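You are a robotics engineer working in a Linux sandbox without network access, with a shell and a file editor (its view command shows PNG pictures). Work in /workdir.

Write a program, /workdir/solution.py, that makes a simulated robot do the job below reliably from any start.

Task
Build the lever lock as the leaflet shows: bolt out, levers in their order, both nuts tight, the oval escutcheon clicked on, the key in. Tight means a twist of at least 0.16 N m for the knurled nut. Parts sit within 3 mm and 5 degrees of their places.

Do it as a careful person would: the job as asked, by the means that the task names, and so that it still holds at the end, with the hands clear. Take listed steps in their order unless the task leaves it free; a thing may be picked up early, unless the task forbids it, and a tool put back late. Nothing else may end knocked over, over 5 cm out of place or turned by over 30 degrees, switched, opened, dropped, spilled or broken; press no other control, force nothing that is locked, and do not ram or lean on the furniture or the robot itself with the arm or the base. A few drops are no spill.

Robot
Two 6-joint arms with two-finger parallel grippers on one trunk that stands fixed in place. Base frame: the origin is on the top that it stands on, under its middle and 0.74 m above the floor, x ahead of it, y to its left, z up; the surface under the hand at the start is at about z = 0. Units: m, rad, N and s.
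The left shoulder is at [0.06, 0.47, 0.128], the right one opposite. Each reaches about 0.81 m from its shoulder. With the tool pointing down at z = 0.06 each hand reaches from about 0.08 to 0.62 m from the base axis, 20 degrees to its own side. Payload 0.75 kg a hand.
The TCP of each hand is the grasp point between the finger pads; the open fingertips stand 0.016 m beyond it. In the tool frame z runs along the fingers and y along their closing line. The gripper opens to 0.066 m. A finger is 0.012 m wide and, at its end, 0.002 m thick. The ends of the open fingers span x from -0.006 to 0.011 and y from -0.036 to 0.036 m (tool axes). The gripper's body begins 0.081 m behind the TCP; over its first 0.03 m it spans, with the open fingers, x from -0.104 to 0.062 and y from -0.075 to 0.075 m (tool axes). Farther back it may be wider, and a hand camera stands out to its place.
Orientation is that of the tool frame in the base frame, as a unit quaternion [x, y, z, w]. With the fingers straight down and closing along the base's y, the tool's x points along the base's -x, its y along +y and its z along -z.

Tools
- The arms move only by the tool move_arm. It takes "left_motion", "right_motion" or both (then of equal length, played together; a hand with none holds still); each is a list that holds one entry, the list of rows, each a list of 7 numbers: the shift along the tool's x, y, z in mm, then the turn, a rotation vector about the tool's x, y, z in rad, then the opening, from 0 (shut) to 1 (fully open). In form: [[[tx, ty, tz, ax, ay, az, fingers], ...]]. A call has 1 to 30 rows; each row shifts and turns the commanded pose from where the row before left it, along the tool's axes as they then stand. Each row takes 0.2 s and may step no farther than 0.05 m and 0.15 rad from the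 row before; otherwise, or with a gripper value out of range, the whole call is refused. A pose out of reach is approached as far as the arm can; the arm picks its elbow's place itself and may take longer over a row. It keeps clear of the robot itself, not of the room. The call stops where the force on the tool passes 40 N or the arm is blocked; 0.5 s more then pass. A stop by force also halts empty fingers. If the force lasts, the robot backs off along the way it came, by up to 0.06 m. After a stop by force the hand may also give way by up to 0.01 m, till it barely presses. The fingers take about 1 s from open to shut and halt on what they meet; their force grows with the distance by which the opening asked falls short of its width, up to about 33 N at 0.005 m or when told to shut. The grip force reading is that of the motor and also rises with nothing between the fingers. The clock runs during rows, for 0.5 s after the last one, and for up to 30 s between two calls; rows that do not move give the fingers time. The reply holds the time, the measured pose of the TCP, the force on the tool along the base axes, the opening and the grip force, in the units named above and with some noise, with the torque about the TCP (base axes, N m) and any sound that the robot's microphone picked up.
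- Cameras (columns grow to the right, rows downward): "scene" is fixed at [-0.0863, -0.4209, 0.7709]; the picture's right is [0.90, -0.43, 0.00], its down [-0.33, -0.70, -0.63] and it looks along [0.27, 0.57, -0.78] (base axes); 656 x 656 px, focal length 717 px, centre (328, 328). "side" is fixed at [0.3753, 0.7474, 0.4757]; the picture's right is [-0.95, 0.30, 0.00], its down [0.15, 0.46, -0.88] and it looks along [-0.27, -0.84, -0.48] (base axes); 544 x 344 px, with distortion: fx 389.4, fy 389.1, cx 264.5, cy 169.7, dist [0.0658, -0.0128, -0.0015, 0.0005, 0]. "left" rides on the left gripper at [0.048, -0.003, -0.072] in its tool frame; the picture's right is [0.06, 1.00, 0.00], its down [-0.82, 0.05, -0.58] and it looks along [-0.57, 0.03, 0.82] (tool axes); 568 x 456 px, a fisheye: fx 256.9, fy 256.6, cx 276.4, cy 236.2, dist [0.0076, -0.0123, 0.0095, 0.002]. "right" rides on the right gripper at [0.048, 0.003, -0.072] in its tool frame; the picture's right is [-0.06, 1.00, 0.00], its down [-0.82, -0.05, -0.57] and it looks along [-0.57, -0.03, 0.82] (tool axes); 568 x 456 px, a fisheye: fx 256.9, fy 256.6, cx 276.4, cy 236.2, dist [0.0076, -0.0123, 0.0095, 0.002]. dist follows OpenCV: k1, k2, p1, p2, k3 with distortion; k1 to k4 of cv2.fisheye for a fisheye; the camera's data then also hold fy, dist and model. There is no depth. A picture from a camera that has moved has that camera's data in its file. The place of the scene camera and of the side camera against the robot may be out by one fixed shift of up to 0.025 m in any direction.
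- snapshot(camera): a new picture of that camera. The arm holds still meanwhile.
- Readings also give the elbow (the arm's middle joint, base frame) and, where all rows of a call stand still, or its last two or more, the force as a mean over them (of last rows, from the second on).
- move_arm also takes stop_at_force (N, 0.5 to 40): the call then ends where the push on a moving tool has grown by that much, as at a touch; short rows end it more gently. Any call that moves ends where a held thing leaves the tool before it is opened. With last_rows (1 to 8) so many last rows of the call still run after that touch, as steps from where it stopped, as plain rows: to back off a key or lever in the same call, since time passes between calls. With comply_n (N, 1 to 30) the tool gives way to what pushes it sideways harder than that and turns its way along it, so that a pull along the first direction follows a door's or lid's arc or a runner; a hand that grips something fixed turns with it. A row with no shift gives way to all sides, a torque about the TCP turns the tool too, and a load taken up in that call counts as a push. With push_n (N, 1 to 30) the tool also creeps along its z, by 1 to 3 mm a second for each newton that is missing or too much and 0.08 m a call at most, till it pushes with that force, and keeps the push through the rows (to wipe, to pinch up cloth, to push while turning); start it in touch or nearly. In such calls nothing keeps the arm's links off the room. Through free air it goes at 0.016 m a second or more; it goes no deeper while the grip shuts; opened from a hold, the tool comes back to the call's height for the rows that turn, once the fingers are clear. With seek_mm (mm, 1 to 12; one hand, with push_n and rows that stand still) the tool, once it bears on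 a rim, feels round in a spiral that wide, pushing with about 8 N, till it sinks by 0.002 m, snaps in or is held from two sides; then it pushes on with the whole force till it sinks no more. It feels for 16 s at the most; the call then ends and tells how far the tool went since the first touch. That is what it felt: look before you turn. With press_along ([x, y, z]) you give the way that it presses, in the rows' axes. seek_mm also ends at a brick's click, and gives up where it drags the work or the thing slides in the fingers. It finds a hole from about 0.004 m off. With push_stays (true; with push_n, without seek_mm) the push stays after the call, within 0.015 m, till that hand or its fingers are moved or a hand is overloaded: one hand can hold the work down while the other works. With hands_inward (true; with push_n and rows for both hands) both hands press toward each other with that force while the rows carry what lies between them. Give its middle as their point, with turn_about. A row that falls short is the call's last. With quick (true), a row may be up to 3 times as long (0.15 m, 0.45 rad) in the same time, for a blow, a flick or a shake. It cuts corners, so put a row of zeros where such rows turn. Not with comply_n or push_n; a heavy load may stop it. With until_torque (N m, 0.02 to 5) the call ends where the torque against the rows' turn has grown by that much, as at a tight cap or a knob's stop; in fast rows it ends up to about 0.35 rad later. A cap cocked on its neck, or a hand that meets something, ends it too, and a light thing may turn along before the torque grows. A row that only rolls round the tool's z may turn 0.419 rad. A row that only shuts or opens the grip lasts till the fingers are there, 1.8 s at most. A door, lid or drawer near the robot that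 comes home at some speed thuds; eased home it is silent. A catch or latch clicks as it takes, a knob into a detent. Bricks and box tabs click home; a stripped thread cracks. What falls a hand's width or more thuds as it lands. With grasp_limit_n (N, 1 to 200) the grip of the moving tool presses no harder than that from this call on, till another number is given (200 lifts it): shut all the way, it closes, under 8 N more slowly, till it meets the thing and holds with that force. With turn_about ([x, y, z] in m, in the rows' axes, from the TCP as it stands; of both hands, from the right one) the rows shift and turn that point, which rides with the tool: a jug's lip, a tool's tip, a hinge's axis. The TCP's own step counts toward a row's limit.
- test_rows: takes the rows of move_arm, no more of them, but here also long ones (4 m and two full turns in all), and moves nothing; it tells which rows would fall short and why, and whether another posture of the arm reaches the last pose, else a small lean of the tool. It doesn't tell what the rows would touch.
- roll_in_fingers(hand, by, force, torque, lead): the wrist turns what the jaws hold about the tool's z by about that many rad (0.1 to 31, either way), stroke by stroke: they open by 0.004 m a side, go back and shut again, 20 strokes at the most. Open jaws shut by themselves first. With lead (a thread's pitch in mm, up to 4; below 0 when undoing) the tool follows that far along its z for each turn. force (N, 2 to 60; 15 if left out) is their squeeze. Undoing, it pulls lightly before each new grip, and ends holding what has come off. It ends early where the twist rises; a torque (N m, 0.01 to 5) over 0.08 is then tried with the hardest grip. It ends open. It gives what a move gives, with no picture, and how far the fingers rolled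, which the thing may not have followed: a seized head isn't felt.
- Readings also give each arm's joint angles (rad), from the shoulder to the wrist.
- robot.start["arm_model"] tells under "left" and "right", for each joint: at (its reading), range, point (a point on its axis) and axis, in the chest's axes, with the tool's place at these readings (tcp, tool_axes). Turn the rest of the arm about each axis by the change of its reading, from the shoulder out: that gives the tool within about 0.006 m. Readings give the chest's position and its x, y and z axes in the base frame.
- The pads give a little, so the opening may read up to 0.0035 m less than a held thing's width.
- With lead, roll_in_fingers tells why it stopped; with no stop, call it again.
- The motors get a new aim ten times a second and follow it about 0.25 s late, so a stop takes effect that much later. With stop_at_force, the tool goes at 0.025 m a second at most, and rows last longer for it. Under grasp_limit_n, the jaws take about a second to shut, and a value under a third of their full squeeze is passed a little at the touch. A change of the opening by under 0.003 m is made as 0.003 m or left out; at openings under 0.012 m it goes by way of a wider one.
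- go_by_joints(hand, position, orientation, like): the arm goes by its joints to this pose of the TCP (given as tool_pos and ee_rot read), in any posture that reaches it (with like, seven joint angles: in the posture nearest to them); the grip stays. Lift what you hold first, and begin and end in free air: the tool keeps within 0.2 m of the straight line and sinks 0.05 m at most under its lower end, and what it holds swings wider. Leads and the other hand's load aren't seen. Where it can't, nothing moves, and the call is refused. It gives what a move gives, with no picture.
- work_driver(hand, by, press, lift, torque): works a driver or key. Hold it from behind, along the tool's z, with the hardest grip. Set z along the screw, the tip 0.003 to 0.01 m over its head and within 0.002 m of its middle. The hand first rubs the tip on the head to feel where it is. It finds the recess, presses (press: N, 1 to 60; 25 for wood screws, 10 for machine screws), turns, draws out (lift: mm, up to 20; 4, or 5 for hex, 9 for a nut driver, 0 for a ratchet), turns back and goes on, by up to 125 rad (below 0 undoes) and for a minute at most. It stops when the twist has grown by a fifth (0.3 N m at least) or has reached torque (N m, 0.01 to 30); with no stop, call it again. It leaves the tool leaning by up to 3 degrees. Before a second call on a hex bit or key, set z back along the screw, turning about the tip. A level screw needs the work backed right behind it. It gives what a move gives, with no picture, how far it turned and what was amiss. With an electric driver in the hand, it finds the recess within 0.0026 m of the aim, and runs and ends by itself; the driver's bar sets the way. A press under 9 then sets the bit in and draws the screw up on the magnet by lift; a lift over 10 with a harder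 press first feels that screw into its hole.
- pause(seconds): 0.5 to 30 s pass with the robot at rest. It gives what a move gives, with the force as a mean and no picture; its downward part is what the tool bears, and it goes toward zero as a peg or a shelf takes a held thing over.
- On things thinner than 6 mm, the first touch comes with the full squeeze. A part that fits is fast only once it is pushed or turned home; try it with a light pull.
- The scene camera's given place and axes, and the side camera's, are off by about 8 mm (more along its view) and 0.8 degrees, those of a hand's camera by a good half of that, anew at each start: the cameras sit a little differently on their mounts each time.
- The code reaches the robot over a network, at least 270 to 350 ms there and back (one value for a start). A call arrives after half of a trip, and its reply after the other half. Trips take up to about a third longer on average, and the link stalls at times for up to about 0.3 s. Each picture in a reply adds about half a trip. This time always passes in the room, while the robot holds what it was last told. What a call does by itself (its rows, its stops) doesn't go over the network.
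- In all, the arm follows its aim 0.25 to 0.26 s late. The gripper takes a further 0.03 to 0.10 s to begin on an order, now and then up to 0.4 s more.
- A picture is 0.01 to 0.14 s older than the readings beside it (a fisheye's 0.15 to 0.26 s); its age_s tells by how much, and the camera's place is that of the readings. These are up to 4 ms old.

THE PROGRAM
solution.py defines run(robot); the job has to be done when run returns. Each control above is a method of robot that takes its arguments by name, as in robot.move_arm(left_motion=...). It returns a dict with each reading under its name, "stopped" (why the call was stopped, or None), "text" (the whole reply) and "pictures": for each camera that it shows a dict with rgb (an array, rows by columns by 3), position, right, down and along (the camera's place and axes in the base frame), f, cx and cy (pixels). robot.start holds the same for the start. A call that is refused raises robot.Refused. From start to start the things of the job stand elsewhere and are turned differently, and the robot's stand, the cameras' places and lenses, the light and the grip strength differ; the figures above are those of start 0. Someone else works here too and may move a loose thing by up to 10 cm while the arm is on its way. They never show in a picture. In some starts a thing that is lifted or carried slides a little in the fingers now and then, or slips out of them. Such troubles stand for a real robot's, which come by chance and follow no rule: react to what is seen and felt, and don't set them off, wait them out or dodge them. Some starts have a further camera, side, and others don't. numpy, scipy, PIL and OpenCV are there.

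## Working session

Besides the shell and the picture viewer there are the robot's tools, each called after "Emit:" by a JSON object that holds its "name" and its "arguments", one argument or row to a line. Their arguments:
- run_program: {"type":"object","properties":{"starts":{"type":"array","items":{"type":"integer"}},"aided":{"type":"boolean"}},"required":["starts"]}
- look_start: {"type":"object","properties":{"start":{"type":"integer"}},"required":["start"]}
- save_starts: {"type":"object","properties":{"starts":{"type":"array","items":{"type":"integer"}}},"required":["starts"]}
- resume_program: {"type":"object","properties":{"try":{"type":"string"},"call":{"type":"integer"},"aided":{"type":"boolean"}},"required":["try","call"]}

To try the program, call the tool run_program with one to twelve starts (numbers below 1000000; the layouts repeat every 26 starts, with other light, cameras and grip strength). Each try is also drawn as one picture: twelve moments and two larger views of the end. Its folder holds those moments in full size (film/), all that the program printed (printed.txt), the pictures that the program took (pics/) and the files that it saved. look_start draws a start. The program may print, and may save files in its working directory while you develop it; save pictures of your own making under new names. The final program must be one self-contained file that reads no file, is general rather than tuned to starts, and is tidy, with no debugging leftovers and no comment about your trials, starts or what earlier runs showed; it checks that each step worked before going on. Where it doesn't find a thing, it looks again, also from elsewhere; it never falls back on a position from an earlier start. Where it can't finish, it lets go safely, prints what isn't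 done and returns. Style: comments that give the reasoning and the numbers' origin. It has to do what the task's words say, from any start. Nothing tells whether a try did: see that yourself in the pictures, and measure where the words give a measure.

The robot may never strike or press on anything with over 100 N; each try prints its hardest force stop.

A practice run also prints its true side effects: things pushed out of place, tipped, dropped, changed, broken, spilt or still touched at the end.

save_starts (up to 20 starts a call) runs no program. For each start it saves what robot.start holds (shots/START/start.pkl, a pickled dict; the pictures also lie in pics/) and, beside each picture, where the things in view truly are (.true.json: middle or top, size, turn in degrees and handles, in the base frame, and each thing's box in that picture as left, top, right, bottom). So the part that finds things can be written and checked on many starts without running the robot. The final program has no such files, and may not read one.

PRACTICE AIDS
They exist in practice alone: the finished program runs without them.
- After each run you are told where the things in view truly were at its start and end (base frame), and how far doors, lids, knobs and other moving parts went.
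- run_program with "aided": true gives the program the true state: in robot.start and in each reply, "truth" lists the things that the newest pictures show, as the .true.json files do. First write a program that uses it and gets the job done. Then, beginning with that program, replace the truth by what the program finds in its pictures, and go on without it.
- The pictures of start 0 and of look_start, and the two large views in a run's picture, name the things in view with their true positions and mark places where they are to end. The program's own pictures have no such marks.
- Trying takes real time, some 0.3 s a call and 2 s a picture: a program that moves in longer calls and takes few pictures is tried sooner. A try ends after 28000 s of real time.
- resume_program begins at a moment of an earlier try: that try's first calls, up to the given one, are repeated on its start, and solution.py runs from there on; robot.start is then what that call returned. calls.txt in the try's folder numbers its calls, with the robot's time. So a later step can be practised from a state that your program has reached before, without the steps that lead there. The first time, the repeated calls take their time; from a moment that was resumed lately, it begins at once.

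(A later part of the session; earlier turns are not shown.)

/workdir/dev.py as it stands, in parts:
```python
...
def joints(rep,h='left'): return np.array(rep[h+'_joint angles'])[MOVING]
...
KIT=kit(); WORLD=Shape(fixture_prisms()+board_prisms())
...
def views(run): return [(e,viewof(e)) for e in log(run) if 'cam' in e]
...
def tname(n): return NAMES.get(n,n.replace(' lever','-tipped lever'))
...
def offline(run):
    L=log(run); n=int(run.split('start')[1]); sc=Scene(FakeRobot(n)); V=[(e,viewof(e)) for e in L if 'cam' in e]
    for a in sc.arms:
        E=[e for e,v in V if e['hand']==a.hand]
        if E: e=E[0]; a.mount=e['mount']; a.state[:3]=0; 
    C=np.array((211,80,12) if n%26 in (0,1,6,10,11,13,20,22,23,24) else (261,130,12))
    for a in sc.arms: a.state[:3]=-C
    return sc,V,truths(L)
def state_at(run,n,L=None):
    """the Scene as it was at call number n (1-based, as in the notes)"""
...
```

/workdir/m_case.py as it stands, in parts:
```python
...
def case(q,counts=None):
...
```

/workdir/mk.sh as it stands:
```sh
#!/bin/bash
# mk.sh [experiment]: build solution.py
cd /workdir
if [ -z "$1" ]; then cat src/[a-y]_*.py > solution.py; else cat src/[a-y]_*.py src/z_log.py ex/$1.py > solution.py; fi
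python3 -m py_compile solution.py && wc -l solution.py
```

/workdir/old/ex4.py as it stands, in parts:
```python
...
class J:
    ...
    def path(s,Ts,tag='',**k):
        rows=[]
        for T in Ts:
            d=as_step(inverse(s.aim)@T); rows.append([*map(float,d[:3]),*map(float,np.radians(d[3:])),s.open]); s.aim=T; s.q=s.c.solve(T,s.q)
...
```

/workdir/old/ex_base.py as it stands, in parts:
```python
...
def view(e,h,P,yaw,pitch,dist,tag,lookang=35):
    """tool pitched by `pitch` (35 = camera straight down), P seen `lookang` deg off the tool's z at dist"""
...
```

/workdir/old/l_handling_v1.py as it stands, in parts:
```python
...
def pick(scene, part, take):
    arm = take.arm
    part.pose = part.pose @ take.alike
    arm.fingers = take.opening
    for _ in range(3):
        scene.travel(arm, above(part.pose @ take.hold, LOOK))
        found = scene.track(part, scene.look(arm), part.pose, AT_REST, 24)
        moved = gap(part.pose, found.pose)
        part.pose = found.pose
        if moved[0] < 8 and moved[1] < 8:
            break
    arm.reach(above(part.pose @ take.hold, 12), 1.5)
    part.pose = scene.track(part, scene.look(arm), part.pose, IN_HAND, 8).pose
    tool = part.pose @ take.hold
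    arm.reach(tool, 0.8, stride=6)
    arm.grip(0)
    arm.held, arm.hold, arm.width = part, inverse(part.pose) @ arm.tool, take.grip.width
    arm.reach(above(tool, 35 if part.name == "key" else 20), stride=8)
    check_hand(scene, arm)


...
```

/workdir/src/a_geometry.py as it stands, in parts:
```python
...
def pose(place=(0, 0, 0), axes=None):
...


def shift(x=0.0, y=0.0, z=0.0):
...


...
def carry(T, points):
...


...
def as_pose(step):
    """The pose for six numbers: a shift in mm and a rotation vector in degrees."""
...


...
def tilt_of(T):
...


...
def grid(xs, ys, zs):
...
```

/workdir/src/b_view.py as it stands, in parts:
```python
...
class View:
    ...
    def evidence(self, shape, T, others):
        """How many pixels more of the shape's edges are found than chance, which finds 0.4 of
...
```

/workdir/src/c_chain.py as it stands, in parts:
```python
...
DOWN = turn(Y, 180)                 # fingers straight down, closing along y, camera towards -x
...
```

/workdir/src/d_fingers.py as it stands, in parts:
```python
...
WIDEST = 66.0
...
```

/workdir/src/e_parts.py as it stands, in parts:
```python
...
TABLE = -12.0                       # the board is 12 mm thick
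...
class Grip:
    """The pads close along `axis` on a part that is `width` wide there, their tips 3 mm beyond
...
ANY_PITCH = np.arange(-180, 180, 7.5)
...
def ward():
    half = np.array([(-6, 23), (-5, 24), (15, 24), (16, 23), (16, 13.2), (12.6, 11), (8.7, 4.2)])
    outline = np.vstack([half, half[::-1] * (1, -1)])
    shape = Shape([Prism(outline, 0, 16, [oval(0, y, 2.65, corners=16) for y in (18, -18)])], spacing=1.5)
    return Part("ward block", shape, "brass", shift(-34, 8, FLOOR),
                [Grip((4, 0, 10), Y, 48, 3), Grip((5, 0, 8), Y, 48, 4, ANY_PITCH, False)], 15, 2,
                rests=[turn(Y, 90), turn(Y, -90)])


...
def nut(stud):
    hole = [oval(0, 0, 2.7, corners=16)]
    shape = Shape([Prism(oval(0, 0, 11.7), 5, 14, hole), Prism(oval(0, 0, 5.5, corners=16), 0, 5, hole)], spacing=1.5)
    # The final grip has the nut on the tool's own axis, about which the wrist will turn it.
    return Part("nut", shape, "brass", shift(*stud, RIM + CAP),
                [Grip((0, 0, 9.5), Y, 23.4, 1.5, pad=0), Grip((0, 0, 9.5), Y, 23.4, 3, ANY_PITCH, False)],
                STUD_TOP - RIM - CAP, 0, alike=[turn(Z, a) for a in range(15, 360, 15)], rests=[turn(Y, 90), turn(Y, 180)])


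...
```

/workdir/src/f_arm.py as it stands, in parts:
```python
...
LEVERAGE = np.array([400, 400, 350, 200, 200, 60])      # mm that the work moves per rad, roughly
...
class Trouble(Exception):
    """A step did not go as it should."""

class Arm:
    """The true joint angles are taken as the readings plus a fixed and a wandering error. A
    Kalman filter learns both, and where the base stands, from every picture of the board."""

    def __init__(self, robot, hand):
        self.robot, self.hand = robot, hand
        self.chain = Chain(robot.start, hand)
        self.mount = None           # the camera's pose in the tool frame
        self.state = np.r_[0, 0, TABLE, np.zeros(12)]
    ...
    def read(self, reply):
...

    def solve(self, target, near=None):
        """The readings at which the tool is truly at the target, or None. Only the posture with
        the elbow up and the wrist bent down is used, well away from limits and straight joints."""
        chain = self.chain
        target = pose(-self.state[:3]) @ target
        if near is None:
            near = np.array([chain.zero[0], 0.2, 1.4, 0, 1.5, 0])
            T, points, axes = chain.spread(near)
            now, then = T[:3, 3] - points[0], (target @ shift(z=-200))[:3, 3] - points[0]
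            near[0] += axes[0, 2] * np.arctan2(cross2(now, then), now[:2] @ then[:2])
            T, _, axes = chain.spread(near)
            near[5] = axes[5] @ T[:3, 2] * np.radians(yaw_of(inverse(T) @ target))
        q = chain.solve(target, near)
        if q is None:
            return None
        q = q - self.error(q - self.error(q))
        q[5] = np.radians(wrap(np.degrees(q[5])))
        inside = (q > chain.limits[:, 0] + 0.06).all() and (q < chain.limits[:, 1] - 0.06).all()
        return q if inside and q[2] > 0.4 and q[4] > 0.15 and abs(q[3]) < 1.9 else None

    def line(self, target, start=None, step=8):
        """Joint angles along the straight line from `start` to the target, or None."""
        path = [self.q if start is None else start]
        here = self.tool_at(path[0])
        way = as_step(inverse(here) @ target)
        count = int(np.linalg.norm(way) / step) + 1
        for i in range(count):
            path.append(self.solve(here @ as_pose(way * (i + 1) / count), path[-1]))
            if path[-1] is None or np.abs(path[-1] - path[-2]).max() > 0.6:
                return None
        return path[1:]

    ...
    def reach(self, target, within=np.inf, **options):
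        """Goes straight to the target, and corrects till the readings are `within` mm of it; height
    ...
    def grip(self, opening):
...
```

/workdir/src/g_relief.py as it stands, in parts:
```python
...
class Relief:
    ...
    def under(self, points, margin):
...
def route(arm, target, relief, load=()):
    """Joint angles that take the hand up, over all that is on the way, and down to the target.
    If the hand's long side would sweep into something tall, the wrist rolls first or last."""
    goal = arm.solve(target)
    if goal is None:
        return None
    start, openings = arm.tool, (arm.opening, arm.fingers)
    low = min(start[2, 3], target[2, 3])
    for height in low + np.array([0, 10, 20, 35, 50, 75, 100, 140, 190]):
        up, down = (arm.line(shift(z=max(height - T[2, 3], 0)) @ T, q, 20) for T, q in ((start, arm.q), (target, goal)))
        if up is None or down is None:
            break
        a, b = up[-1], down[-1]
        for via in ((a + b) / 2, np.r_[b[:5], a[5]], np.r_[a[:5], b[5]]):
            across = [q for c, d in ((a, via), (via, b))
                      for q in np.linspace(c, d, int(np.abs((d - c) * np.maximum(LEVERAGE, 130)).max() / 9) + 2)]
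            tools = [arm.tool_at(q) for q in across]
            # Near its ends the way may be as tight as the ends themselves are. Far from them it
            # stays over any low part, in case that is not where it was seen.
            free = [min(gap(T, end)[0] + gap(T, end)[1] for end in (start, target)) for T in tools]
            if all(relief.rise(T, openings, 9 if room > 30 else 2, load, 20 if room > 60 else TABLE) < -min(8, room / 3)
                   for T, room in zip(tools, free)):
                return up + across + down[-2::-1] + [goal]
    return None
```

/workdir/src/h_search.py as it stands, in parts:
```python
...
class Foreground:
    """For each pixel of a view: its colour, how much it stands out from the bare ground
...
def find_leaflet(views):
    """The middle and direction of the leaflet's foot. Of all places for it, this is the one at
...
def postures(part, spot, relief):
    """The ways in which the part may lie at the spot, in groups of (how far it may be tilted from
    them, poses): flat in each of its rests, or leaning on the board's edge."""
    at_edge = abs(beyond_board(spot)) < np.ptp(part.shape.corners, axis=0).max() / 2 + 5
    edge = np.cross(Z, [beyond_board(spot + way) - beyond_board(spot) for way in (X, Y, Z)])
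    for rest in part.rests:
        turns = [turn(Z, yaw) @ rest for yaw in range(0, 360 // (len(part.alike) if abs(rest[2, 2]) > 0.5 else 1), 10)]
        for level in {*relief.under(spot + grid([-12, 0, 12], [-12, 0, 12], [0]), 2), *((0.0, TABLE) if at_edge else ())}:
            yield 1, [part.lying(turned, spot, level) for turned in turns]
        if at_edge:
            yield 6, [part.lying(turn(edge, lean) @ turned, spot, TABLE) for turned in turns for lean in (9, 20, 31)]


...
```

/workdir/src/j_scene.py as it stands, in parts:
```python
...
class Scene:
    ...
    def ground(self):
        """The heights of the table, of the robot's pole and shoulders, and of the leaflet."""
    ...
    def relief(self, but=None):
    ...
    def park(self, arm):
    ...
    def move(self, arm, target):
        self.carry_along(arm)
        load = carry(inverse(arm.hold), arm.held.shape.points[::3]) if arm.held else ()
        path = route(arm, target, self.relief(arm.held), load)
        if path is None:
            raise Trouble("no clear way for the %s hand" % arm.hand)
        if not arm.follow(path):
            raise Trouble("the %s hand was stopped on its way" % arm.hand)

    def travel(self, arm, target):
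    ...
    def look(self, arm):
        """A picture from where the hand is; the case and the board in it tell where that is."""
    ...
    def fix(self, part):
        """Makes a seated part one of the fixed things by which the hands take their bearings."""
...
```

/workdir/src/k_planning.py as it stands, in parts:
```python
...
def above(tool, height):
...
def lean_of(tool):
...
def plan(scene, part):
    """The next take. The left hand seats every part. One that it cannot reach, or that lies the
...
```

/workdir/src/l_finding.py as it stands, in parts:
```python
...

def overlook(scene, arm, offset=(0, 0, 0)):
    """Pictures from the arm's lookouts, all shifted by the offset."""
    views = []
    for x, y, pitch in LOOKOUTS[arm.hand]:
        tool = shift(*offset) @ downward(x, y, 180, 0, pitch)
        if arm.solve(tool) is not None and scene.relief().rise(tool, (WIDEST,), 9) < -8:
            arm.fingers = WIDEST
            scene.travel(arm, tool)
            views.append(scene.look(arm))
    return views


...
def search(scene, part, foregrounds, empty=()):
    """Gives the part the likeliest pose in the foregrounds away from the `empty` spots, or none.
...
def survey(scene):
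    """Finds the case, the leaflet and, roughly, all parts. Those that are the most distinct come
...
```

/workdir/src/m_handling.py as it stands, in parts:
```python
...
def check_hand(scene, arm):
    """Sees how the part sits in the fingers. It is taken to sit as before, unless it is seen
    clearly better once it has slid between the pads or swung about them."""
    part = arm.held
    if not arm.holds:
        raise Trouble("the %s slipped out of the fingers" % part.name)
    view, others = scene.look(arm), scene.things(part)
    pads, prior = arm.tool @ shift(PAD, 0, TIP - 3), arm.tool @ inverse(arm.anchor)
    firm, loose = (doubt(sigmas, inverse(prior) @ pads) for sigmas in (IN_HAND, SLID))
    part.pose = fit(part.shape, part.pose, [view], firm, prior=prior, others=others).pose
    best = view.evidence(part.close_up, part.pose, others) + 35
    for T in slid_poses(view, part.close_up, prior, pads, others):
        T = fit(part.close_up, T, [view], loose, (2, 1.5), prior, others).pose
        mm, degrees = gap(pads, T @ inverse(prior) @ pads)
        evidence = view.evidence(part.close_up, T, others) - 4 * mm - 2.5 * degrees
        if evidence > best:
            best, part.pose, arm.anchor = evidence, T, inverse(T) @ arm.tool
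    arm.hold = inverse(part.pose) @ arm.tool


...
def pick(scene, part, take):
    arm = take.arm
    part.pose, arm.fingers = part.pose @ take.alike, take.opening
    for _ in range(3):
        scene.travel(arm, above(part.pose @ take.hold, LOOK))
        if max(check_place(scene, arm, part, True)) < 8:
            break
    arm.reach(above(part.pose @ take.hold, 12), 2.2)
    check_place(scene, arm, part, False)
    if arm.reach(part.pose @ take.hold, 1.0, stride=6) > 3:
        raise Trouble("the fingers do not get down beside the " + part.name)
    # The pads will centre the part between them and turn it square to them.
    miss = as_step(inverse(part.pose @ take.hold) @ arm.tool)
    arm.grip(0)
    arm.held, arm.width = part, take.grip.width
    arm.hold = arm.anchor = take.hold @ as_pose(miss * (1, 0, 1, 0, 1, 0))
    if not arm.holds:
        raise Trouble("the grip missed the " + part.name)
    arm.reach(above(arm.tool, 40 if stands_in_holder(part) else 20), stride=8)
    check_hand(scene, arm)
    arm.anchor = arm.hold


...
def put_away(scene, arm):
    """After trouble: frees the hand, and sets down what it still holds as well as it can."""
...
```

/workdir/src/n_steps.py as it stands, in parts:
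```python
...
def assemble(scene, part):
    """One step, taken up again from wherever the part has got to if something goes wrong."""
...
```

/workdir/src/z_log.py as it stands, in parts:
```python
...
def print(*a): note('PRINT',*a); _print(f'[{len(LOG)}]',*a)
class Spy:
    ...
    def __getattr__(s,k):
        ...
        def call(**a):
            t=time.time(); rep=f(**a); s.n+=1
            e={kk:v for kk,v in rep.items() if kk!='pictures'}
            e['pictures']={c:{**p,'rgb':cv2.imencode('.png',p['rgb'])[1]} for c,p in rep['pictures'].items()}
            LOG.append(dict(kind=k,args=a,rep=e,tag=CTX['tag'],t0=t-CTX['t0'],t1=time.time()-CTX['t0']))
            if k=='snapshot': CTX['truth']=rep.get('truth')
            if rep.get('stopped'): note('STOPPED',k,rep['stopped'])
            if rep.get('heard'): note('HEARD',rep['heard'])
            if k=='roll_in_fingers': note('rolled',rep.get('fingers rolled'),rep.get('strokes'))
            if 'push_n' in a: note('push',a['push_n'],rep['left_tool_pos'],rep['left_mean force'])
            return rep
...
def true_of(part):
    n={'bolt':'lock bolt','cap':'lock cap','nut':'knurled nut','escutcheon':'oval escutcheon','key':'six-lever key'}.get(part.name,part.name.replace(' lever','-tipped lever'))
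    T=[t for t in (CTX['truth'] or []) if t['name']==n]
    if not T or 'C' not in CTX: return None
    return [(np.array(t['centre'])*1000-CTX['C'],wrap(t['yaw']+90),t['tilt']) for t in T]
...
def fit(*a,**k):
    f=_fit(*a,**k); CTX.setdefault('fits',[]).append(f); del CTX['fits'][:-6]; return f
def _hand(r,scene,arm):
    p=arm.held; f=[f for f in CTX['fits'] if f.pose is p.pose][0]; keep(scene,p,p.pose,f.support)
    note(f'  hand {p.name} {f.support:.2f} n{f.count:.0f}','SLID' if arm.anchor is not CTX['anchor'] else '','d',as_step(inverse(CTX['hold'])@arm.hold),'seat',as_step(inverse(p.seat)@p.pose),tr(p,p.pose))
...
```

```bash
cd /workdir && python3 - <<'E'
def sub(f,a,b,n=1):
    s=open('src/'+f).read(); assert s.count(a)>=1,(f,a); open('src/'+f,'w').write(s.replace(a,b)); 
sub('m_handling.py','''    best = view.evidence(part.close_up, part.pose, others) + 35
''','''    best = view.evidence(part.close_up, part.pose, others)
    best += 30 + 0.3 * max(best, 0)
''')
sub('m_handling.py',"- 4 * mm - 2.5 * degrees","- 3 * mm - 2 * degrees")
# levels
sub('h_search.py','''        for level in {*relief.under(spot + grid([-12, 0, 12], [-12, 0, 12], [0]), 2), *((0.0, TABLE) if at_edge else ())}:
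''','''        for level in levels:
''')
sub('h_search.py','''    for rest in part.rests:
        turns =''','''    levels = relief.under(spot + grid([-12, 0, 12], [-12, 0, 12], [0]), 2)
    levels = {*levels[levels < 42], *((0.0, TABLE) if at_edge else ())} or {TABLE}      # higher is the robot
    for rest in part.rests:
        turns =''')
# solve
sub('f_arm.py','''    def solve(self, target, near=None):
        """The readings at which the tool is truly at the target, or None. Only the posture with
        the elbow up and the wrist bent down is used, well away from limits and straight joints."""''',
'''    def solve(self, target, near=None, room=1):
        """The readings at which the tool is truly at the target, or None. Only the posture with
        the elbow up and the wrist bent down is used. Plans keep well away from limits and
        straight joints, so that corrections, which ask for less `room`, are always possible."""''')
sub('f_arm.py','''        inside = (q > chain.limits[:, 0] + 0.06).all() and (q < chain.limits[:, 1] - 0.06).all()
        return q if inside and q[2] > 0.4 and q[4] > 0.15 and abs(q[3]) < 1.9 else None''',
'''        spare = np.minimum(q - chain.limits[:, 0], chain.limits[:, 1] - q).min()
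        return q if min(spare / 0.06, q[2] / 0.4, q[4] / 0.15, (2.3 - abs(q[3])) / 0.4) > room else None''')
sub('f_arm.py',"path.append(self.solve(here @ as_pose(way * (i + 1) / count), path[-1]))","path.append(self.solve(here @ as_pose(way * (i + 1) / count), path[-1], 0.1))")
sub('g_relief.py','''    If the hand's long side would sweep into something tall, the wrist rolls first or last."""
    goal = arm.solve(target)''','''    If the hand's long side would sweep into something tall, the wrist rolls first or last,
    or the hand goes by way of the open space over the case."""
    goal = arm.solve(target, room=0.3)''')
sub('g_relief.py','''        for via in ((a + b) / 2, np.r_[b[:5], a[5]], np.r_[a[:5], b[5]]):
            across = [q for c, d in ((a, via), (via, b))
                      for q in np.linspace(c, d, int(np.abs((d - c) * np.maximum(LEVERAGE, 130)).max() / 9) + 2)]''',
'''        vias = [[], [np.r_[b[:5], a[5]]], [np.r_[a[:5], b[5]]]]
        hub = arm.solve(shift(z=height) @ DOWN)
        if height > 100 and hub is not None:
            vias.append([np.r_[hub[:5], a[5]], np.r_[hub[:5], b[5]]])
        for via in vias:
            across = [q for c, d in zip([a] + via, via + [b])
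                      for q in np.linspace(c, d, int(np.abs((d - c) * np.maximum(LEVERAGE, 130)).max() / 9) + 2)]''')
sub('f_arm.py','''class Arm:''','''class NoWay(Trouble):
    """The hand cannot get there from where it is."""


class Arm:''')
sub('j_scene.py','''raise Trouble("no clear way for the %s hand" % arm.hand)''','''raise NoWay("no clear way for the %s hand" % arm.hand)''')
sub('l_finding.py','''def overlook(scene, arm, offset=(0, 0, 0)):''','''def look_from(scene, arm, tool):
    """A list with the picture from that pose; an empty one if the hand has no way there."""
    arm.fingers = WIDEST
    try:
        scene.travel(arm, tool)
    except NoWay:
        return []
    return [scene.look(arm)]


def overlook(scene, arm, offset=(0, 0, 0)):''')
sub('l_finding.py','''            arm.fingers = WIDEST
            scene.travel(arm, tool)
            views.append(scene.look(arm))
''','''            views += look_from(scene, arm, tool)
''')
sub('l_finding.py','''                arm.fingers = WIDEST
                scene.travel(arm, tool)
                yield scene.look(arm)
''','''                yield from look_from(scene, arm, tool)
''')
sub('m_handling.py','''    if arm.reach(part.pose @ take.hold, 1.0, stride=6) > 3:''','''    tool = part.pose @ take.hold
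    rise = scene.relief(part).rise(tool, (take.grip.width - 2, take.opening)) + 0.7
    if arm.reach(above(tool, np.clip(rise, 0, 2)), 1.0, stride=6) > 3:''')
sub('e_parts.py','''                [Grip((4, 0, 10), Y, 48, 3), Grip((5, 0, 8), Y, 48, 4, ANY_PITCH, False)], 15, 2,
                rests=''','''                [Grip((4, 0, 10), Y, 48, 3), Grip((5, 0, 8), Y, 48, 4, ANY_PITCH, False),
                 *(Grip((5, y, 9), X, 22, 3, final=False) for y in (18, -18))], 15, 2,
                rests=''')
sub('e_parts.py','''Grip((0, 0, 9.5), Y, 23.4, 3, ANY_PITCH, False)],''','''Grip((0, 0, 9.5), Y, 23.4, 3, ANY_PITCH, False),
                 Grip((0, 0, 7), Z, 14, 2, final=False)],''')
E
cat > ex/full.py <<'E'
def work(robot):
    scene = Scene(robot); survey(scene); bad=[]
    for part in scene.parts:
        ok=assemble(scene, part)
        if not ok:
            bad.append(part.name)
            for arm in scene.arms: put_away(scene, arm)
        if part.name=='cap':
            if not ok: break
            scene.fix(part)
    for arm in scene.arms:
        put_away(scene, arm); scene.park(arm)
    print('BAD',bad)
E
cat > s13.py <<'E'
from dev import *
import time,sys
for g in KIT[0].grips[2:]+KIT[10].grips[2:]: print([ (H[:3,1].round(),H[:3,2].round()) for H in g.holds])
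def chain(sc,p):
    out=''
    for k in range(5):
        t0=time.time()
        try: t=plan(sc,p)
        except Trouble as e: return out+' FAIL'
        out+=f' [{t.arm.hand[0]} w{t.grip.width} c{t.cost:.1f} lean{lean_of(p.pose@t.alike@t.hold):.0f}'
        if t.put is None: return out+f' seat {time.time()-t0:.0f}s]'
        out+=f'->{lean_of(t.put@t.hold):.0f} at {carry(t.put,p.shape.middle)[:2].round()} t{tilt_of(t.put):.0f} {time.time()-t0:.0f}s]'; p.pose=t.put
    return out+' LOOP'
if __name__=='__main__':
    sc=state_at('016_start2',21); print(chain(sc,sc.parts[0]))
E
python3 s13.py
```

```text
[(array([-1.,  0.,  0.]), array([ 0.,  0., -1.])), (array([ 1., -0.,  0.]), array([-0., -0., -1.]))]
[(array([0., 0., 1.]), array([-1.,  0., -0.])), (array([-0., -0., -1.]), array([-1.,  0., -0.])), (array([-0., -0.,  1.]), array([ 1., -0., -0.])), (array([ 0.,  0., -1.]), array([ 1., -0., -0.]))]
[(array([0., 0., 1.]), array([-1.,  0., -0.])), (array([-0., -0., -1.]), array([-1.,  0., -0.]))]
 [r w19 c0.7 lean0->0 at [  60. -345.] t90 2s] [r w44 c2.6 lean37->53 at [ 90. -20.] t0 1s] [l w44 c9.2 lean0 seat 0s]
```

```bash
cd /workdir && python3 - <<'E'
s=open('src/z_log.py').read()
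s=s.replace("            t=time.time(); rep=f(**a); s.n+=1\n","            t=time.time()\n            if t-CTX['t0']>CTX.get('budget',4200): raise RuntimeError('budget')\n            rep=f(**a); s.n+=1\n")
s=s.replace("p=arm.held; f=[f for f in CTX['fits'] if f.pose is p.pose][0]","p=arm.held; f=[f for f in CTX['fits'] if f.pose is p.pose][0]").replace("del CTX['fits'][:-6]","del CTX['fits'][:-20]")
open('src/z_log.py','w').write(s)
E
./mk.sh full
cat > s14.py <<'E'
from s13 import *
for run in RUNS:
    sc,V,TR=offline(run); V=[v for e,v in V]; sc.leaflet=find_leaflet(V)
    F=[Foreground(v,sc.ground()) for v in V]
    for part in sorted(sc.parts,key=lambda p:("cap","lever","bolt","escutcheon","block","nut","key","comb").index(p.name.split()[-1])): search(sc,part,F)
    pickle.dump((sc.leaflet,[p.pose for p in sc.parts]),open('v/%s.pkl'%run,'wb'))
    for p in sc.parts:
        if p.pose is None: print(run,p.name,'NONE',flush=True); continue
        err=min(np.linalg.norm(t[0]-p.middle) for t in TR[tname(p.name)])
        c=chain(sc,p)
        if err>4 or 'FAIL' in c or 'LOOP' in c or c.count('[')>1+(p.name=='nut'): print(run,p.name,f'err {err:.0f}',c,flush=True)
        p.pose=p.seat
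        if p.name=='cap': sc.fix(p)
E
OMP_NUM_THREADS=1 nohup python3 s14.py > o14 2>&1 &
```

```text
2076 solution.py
```

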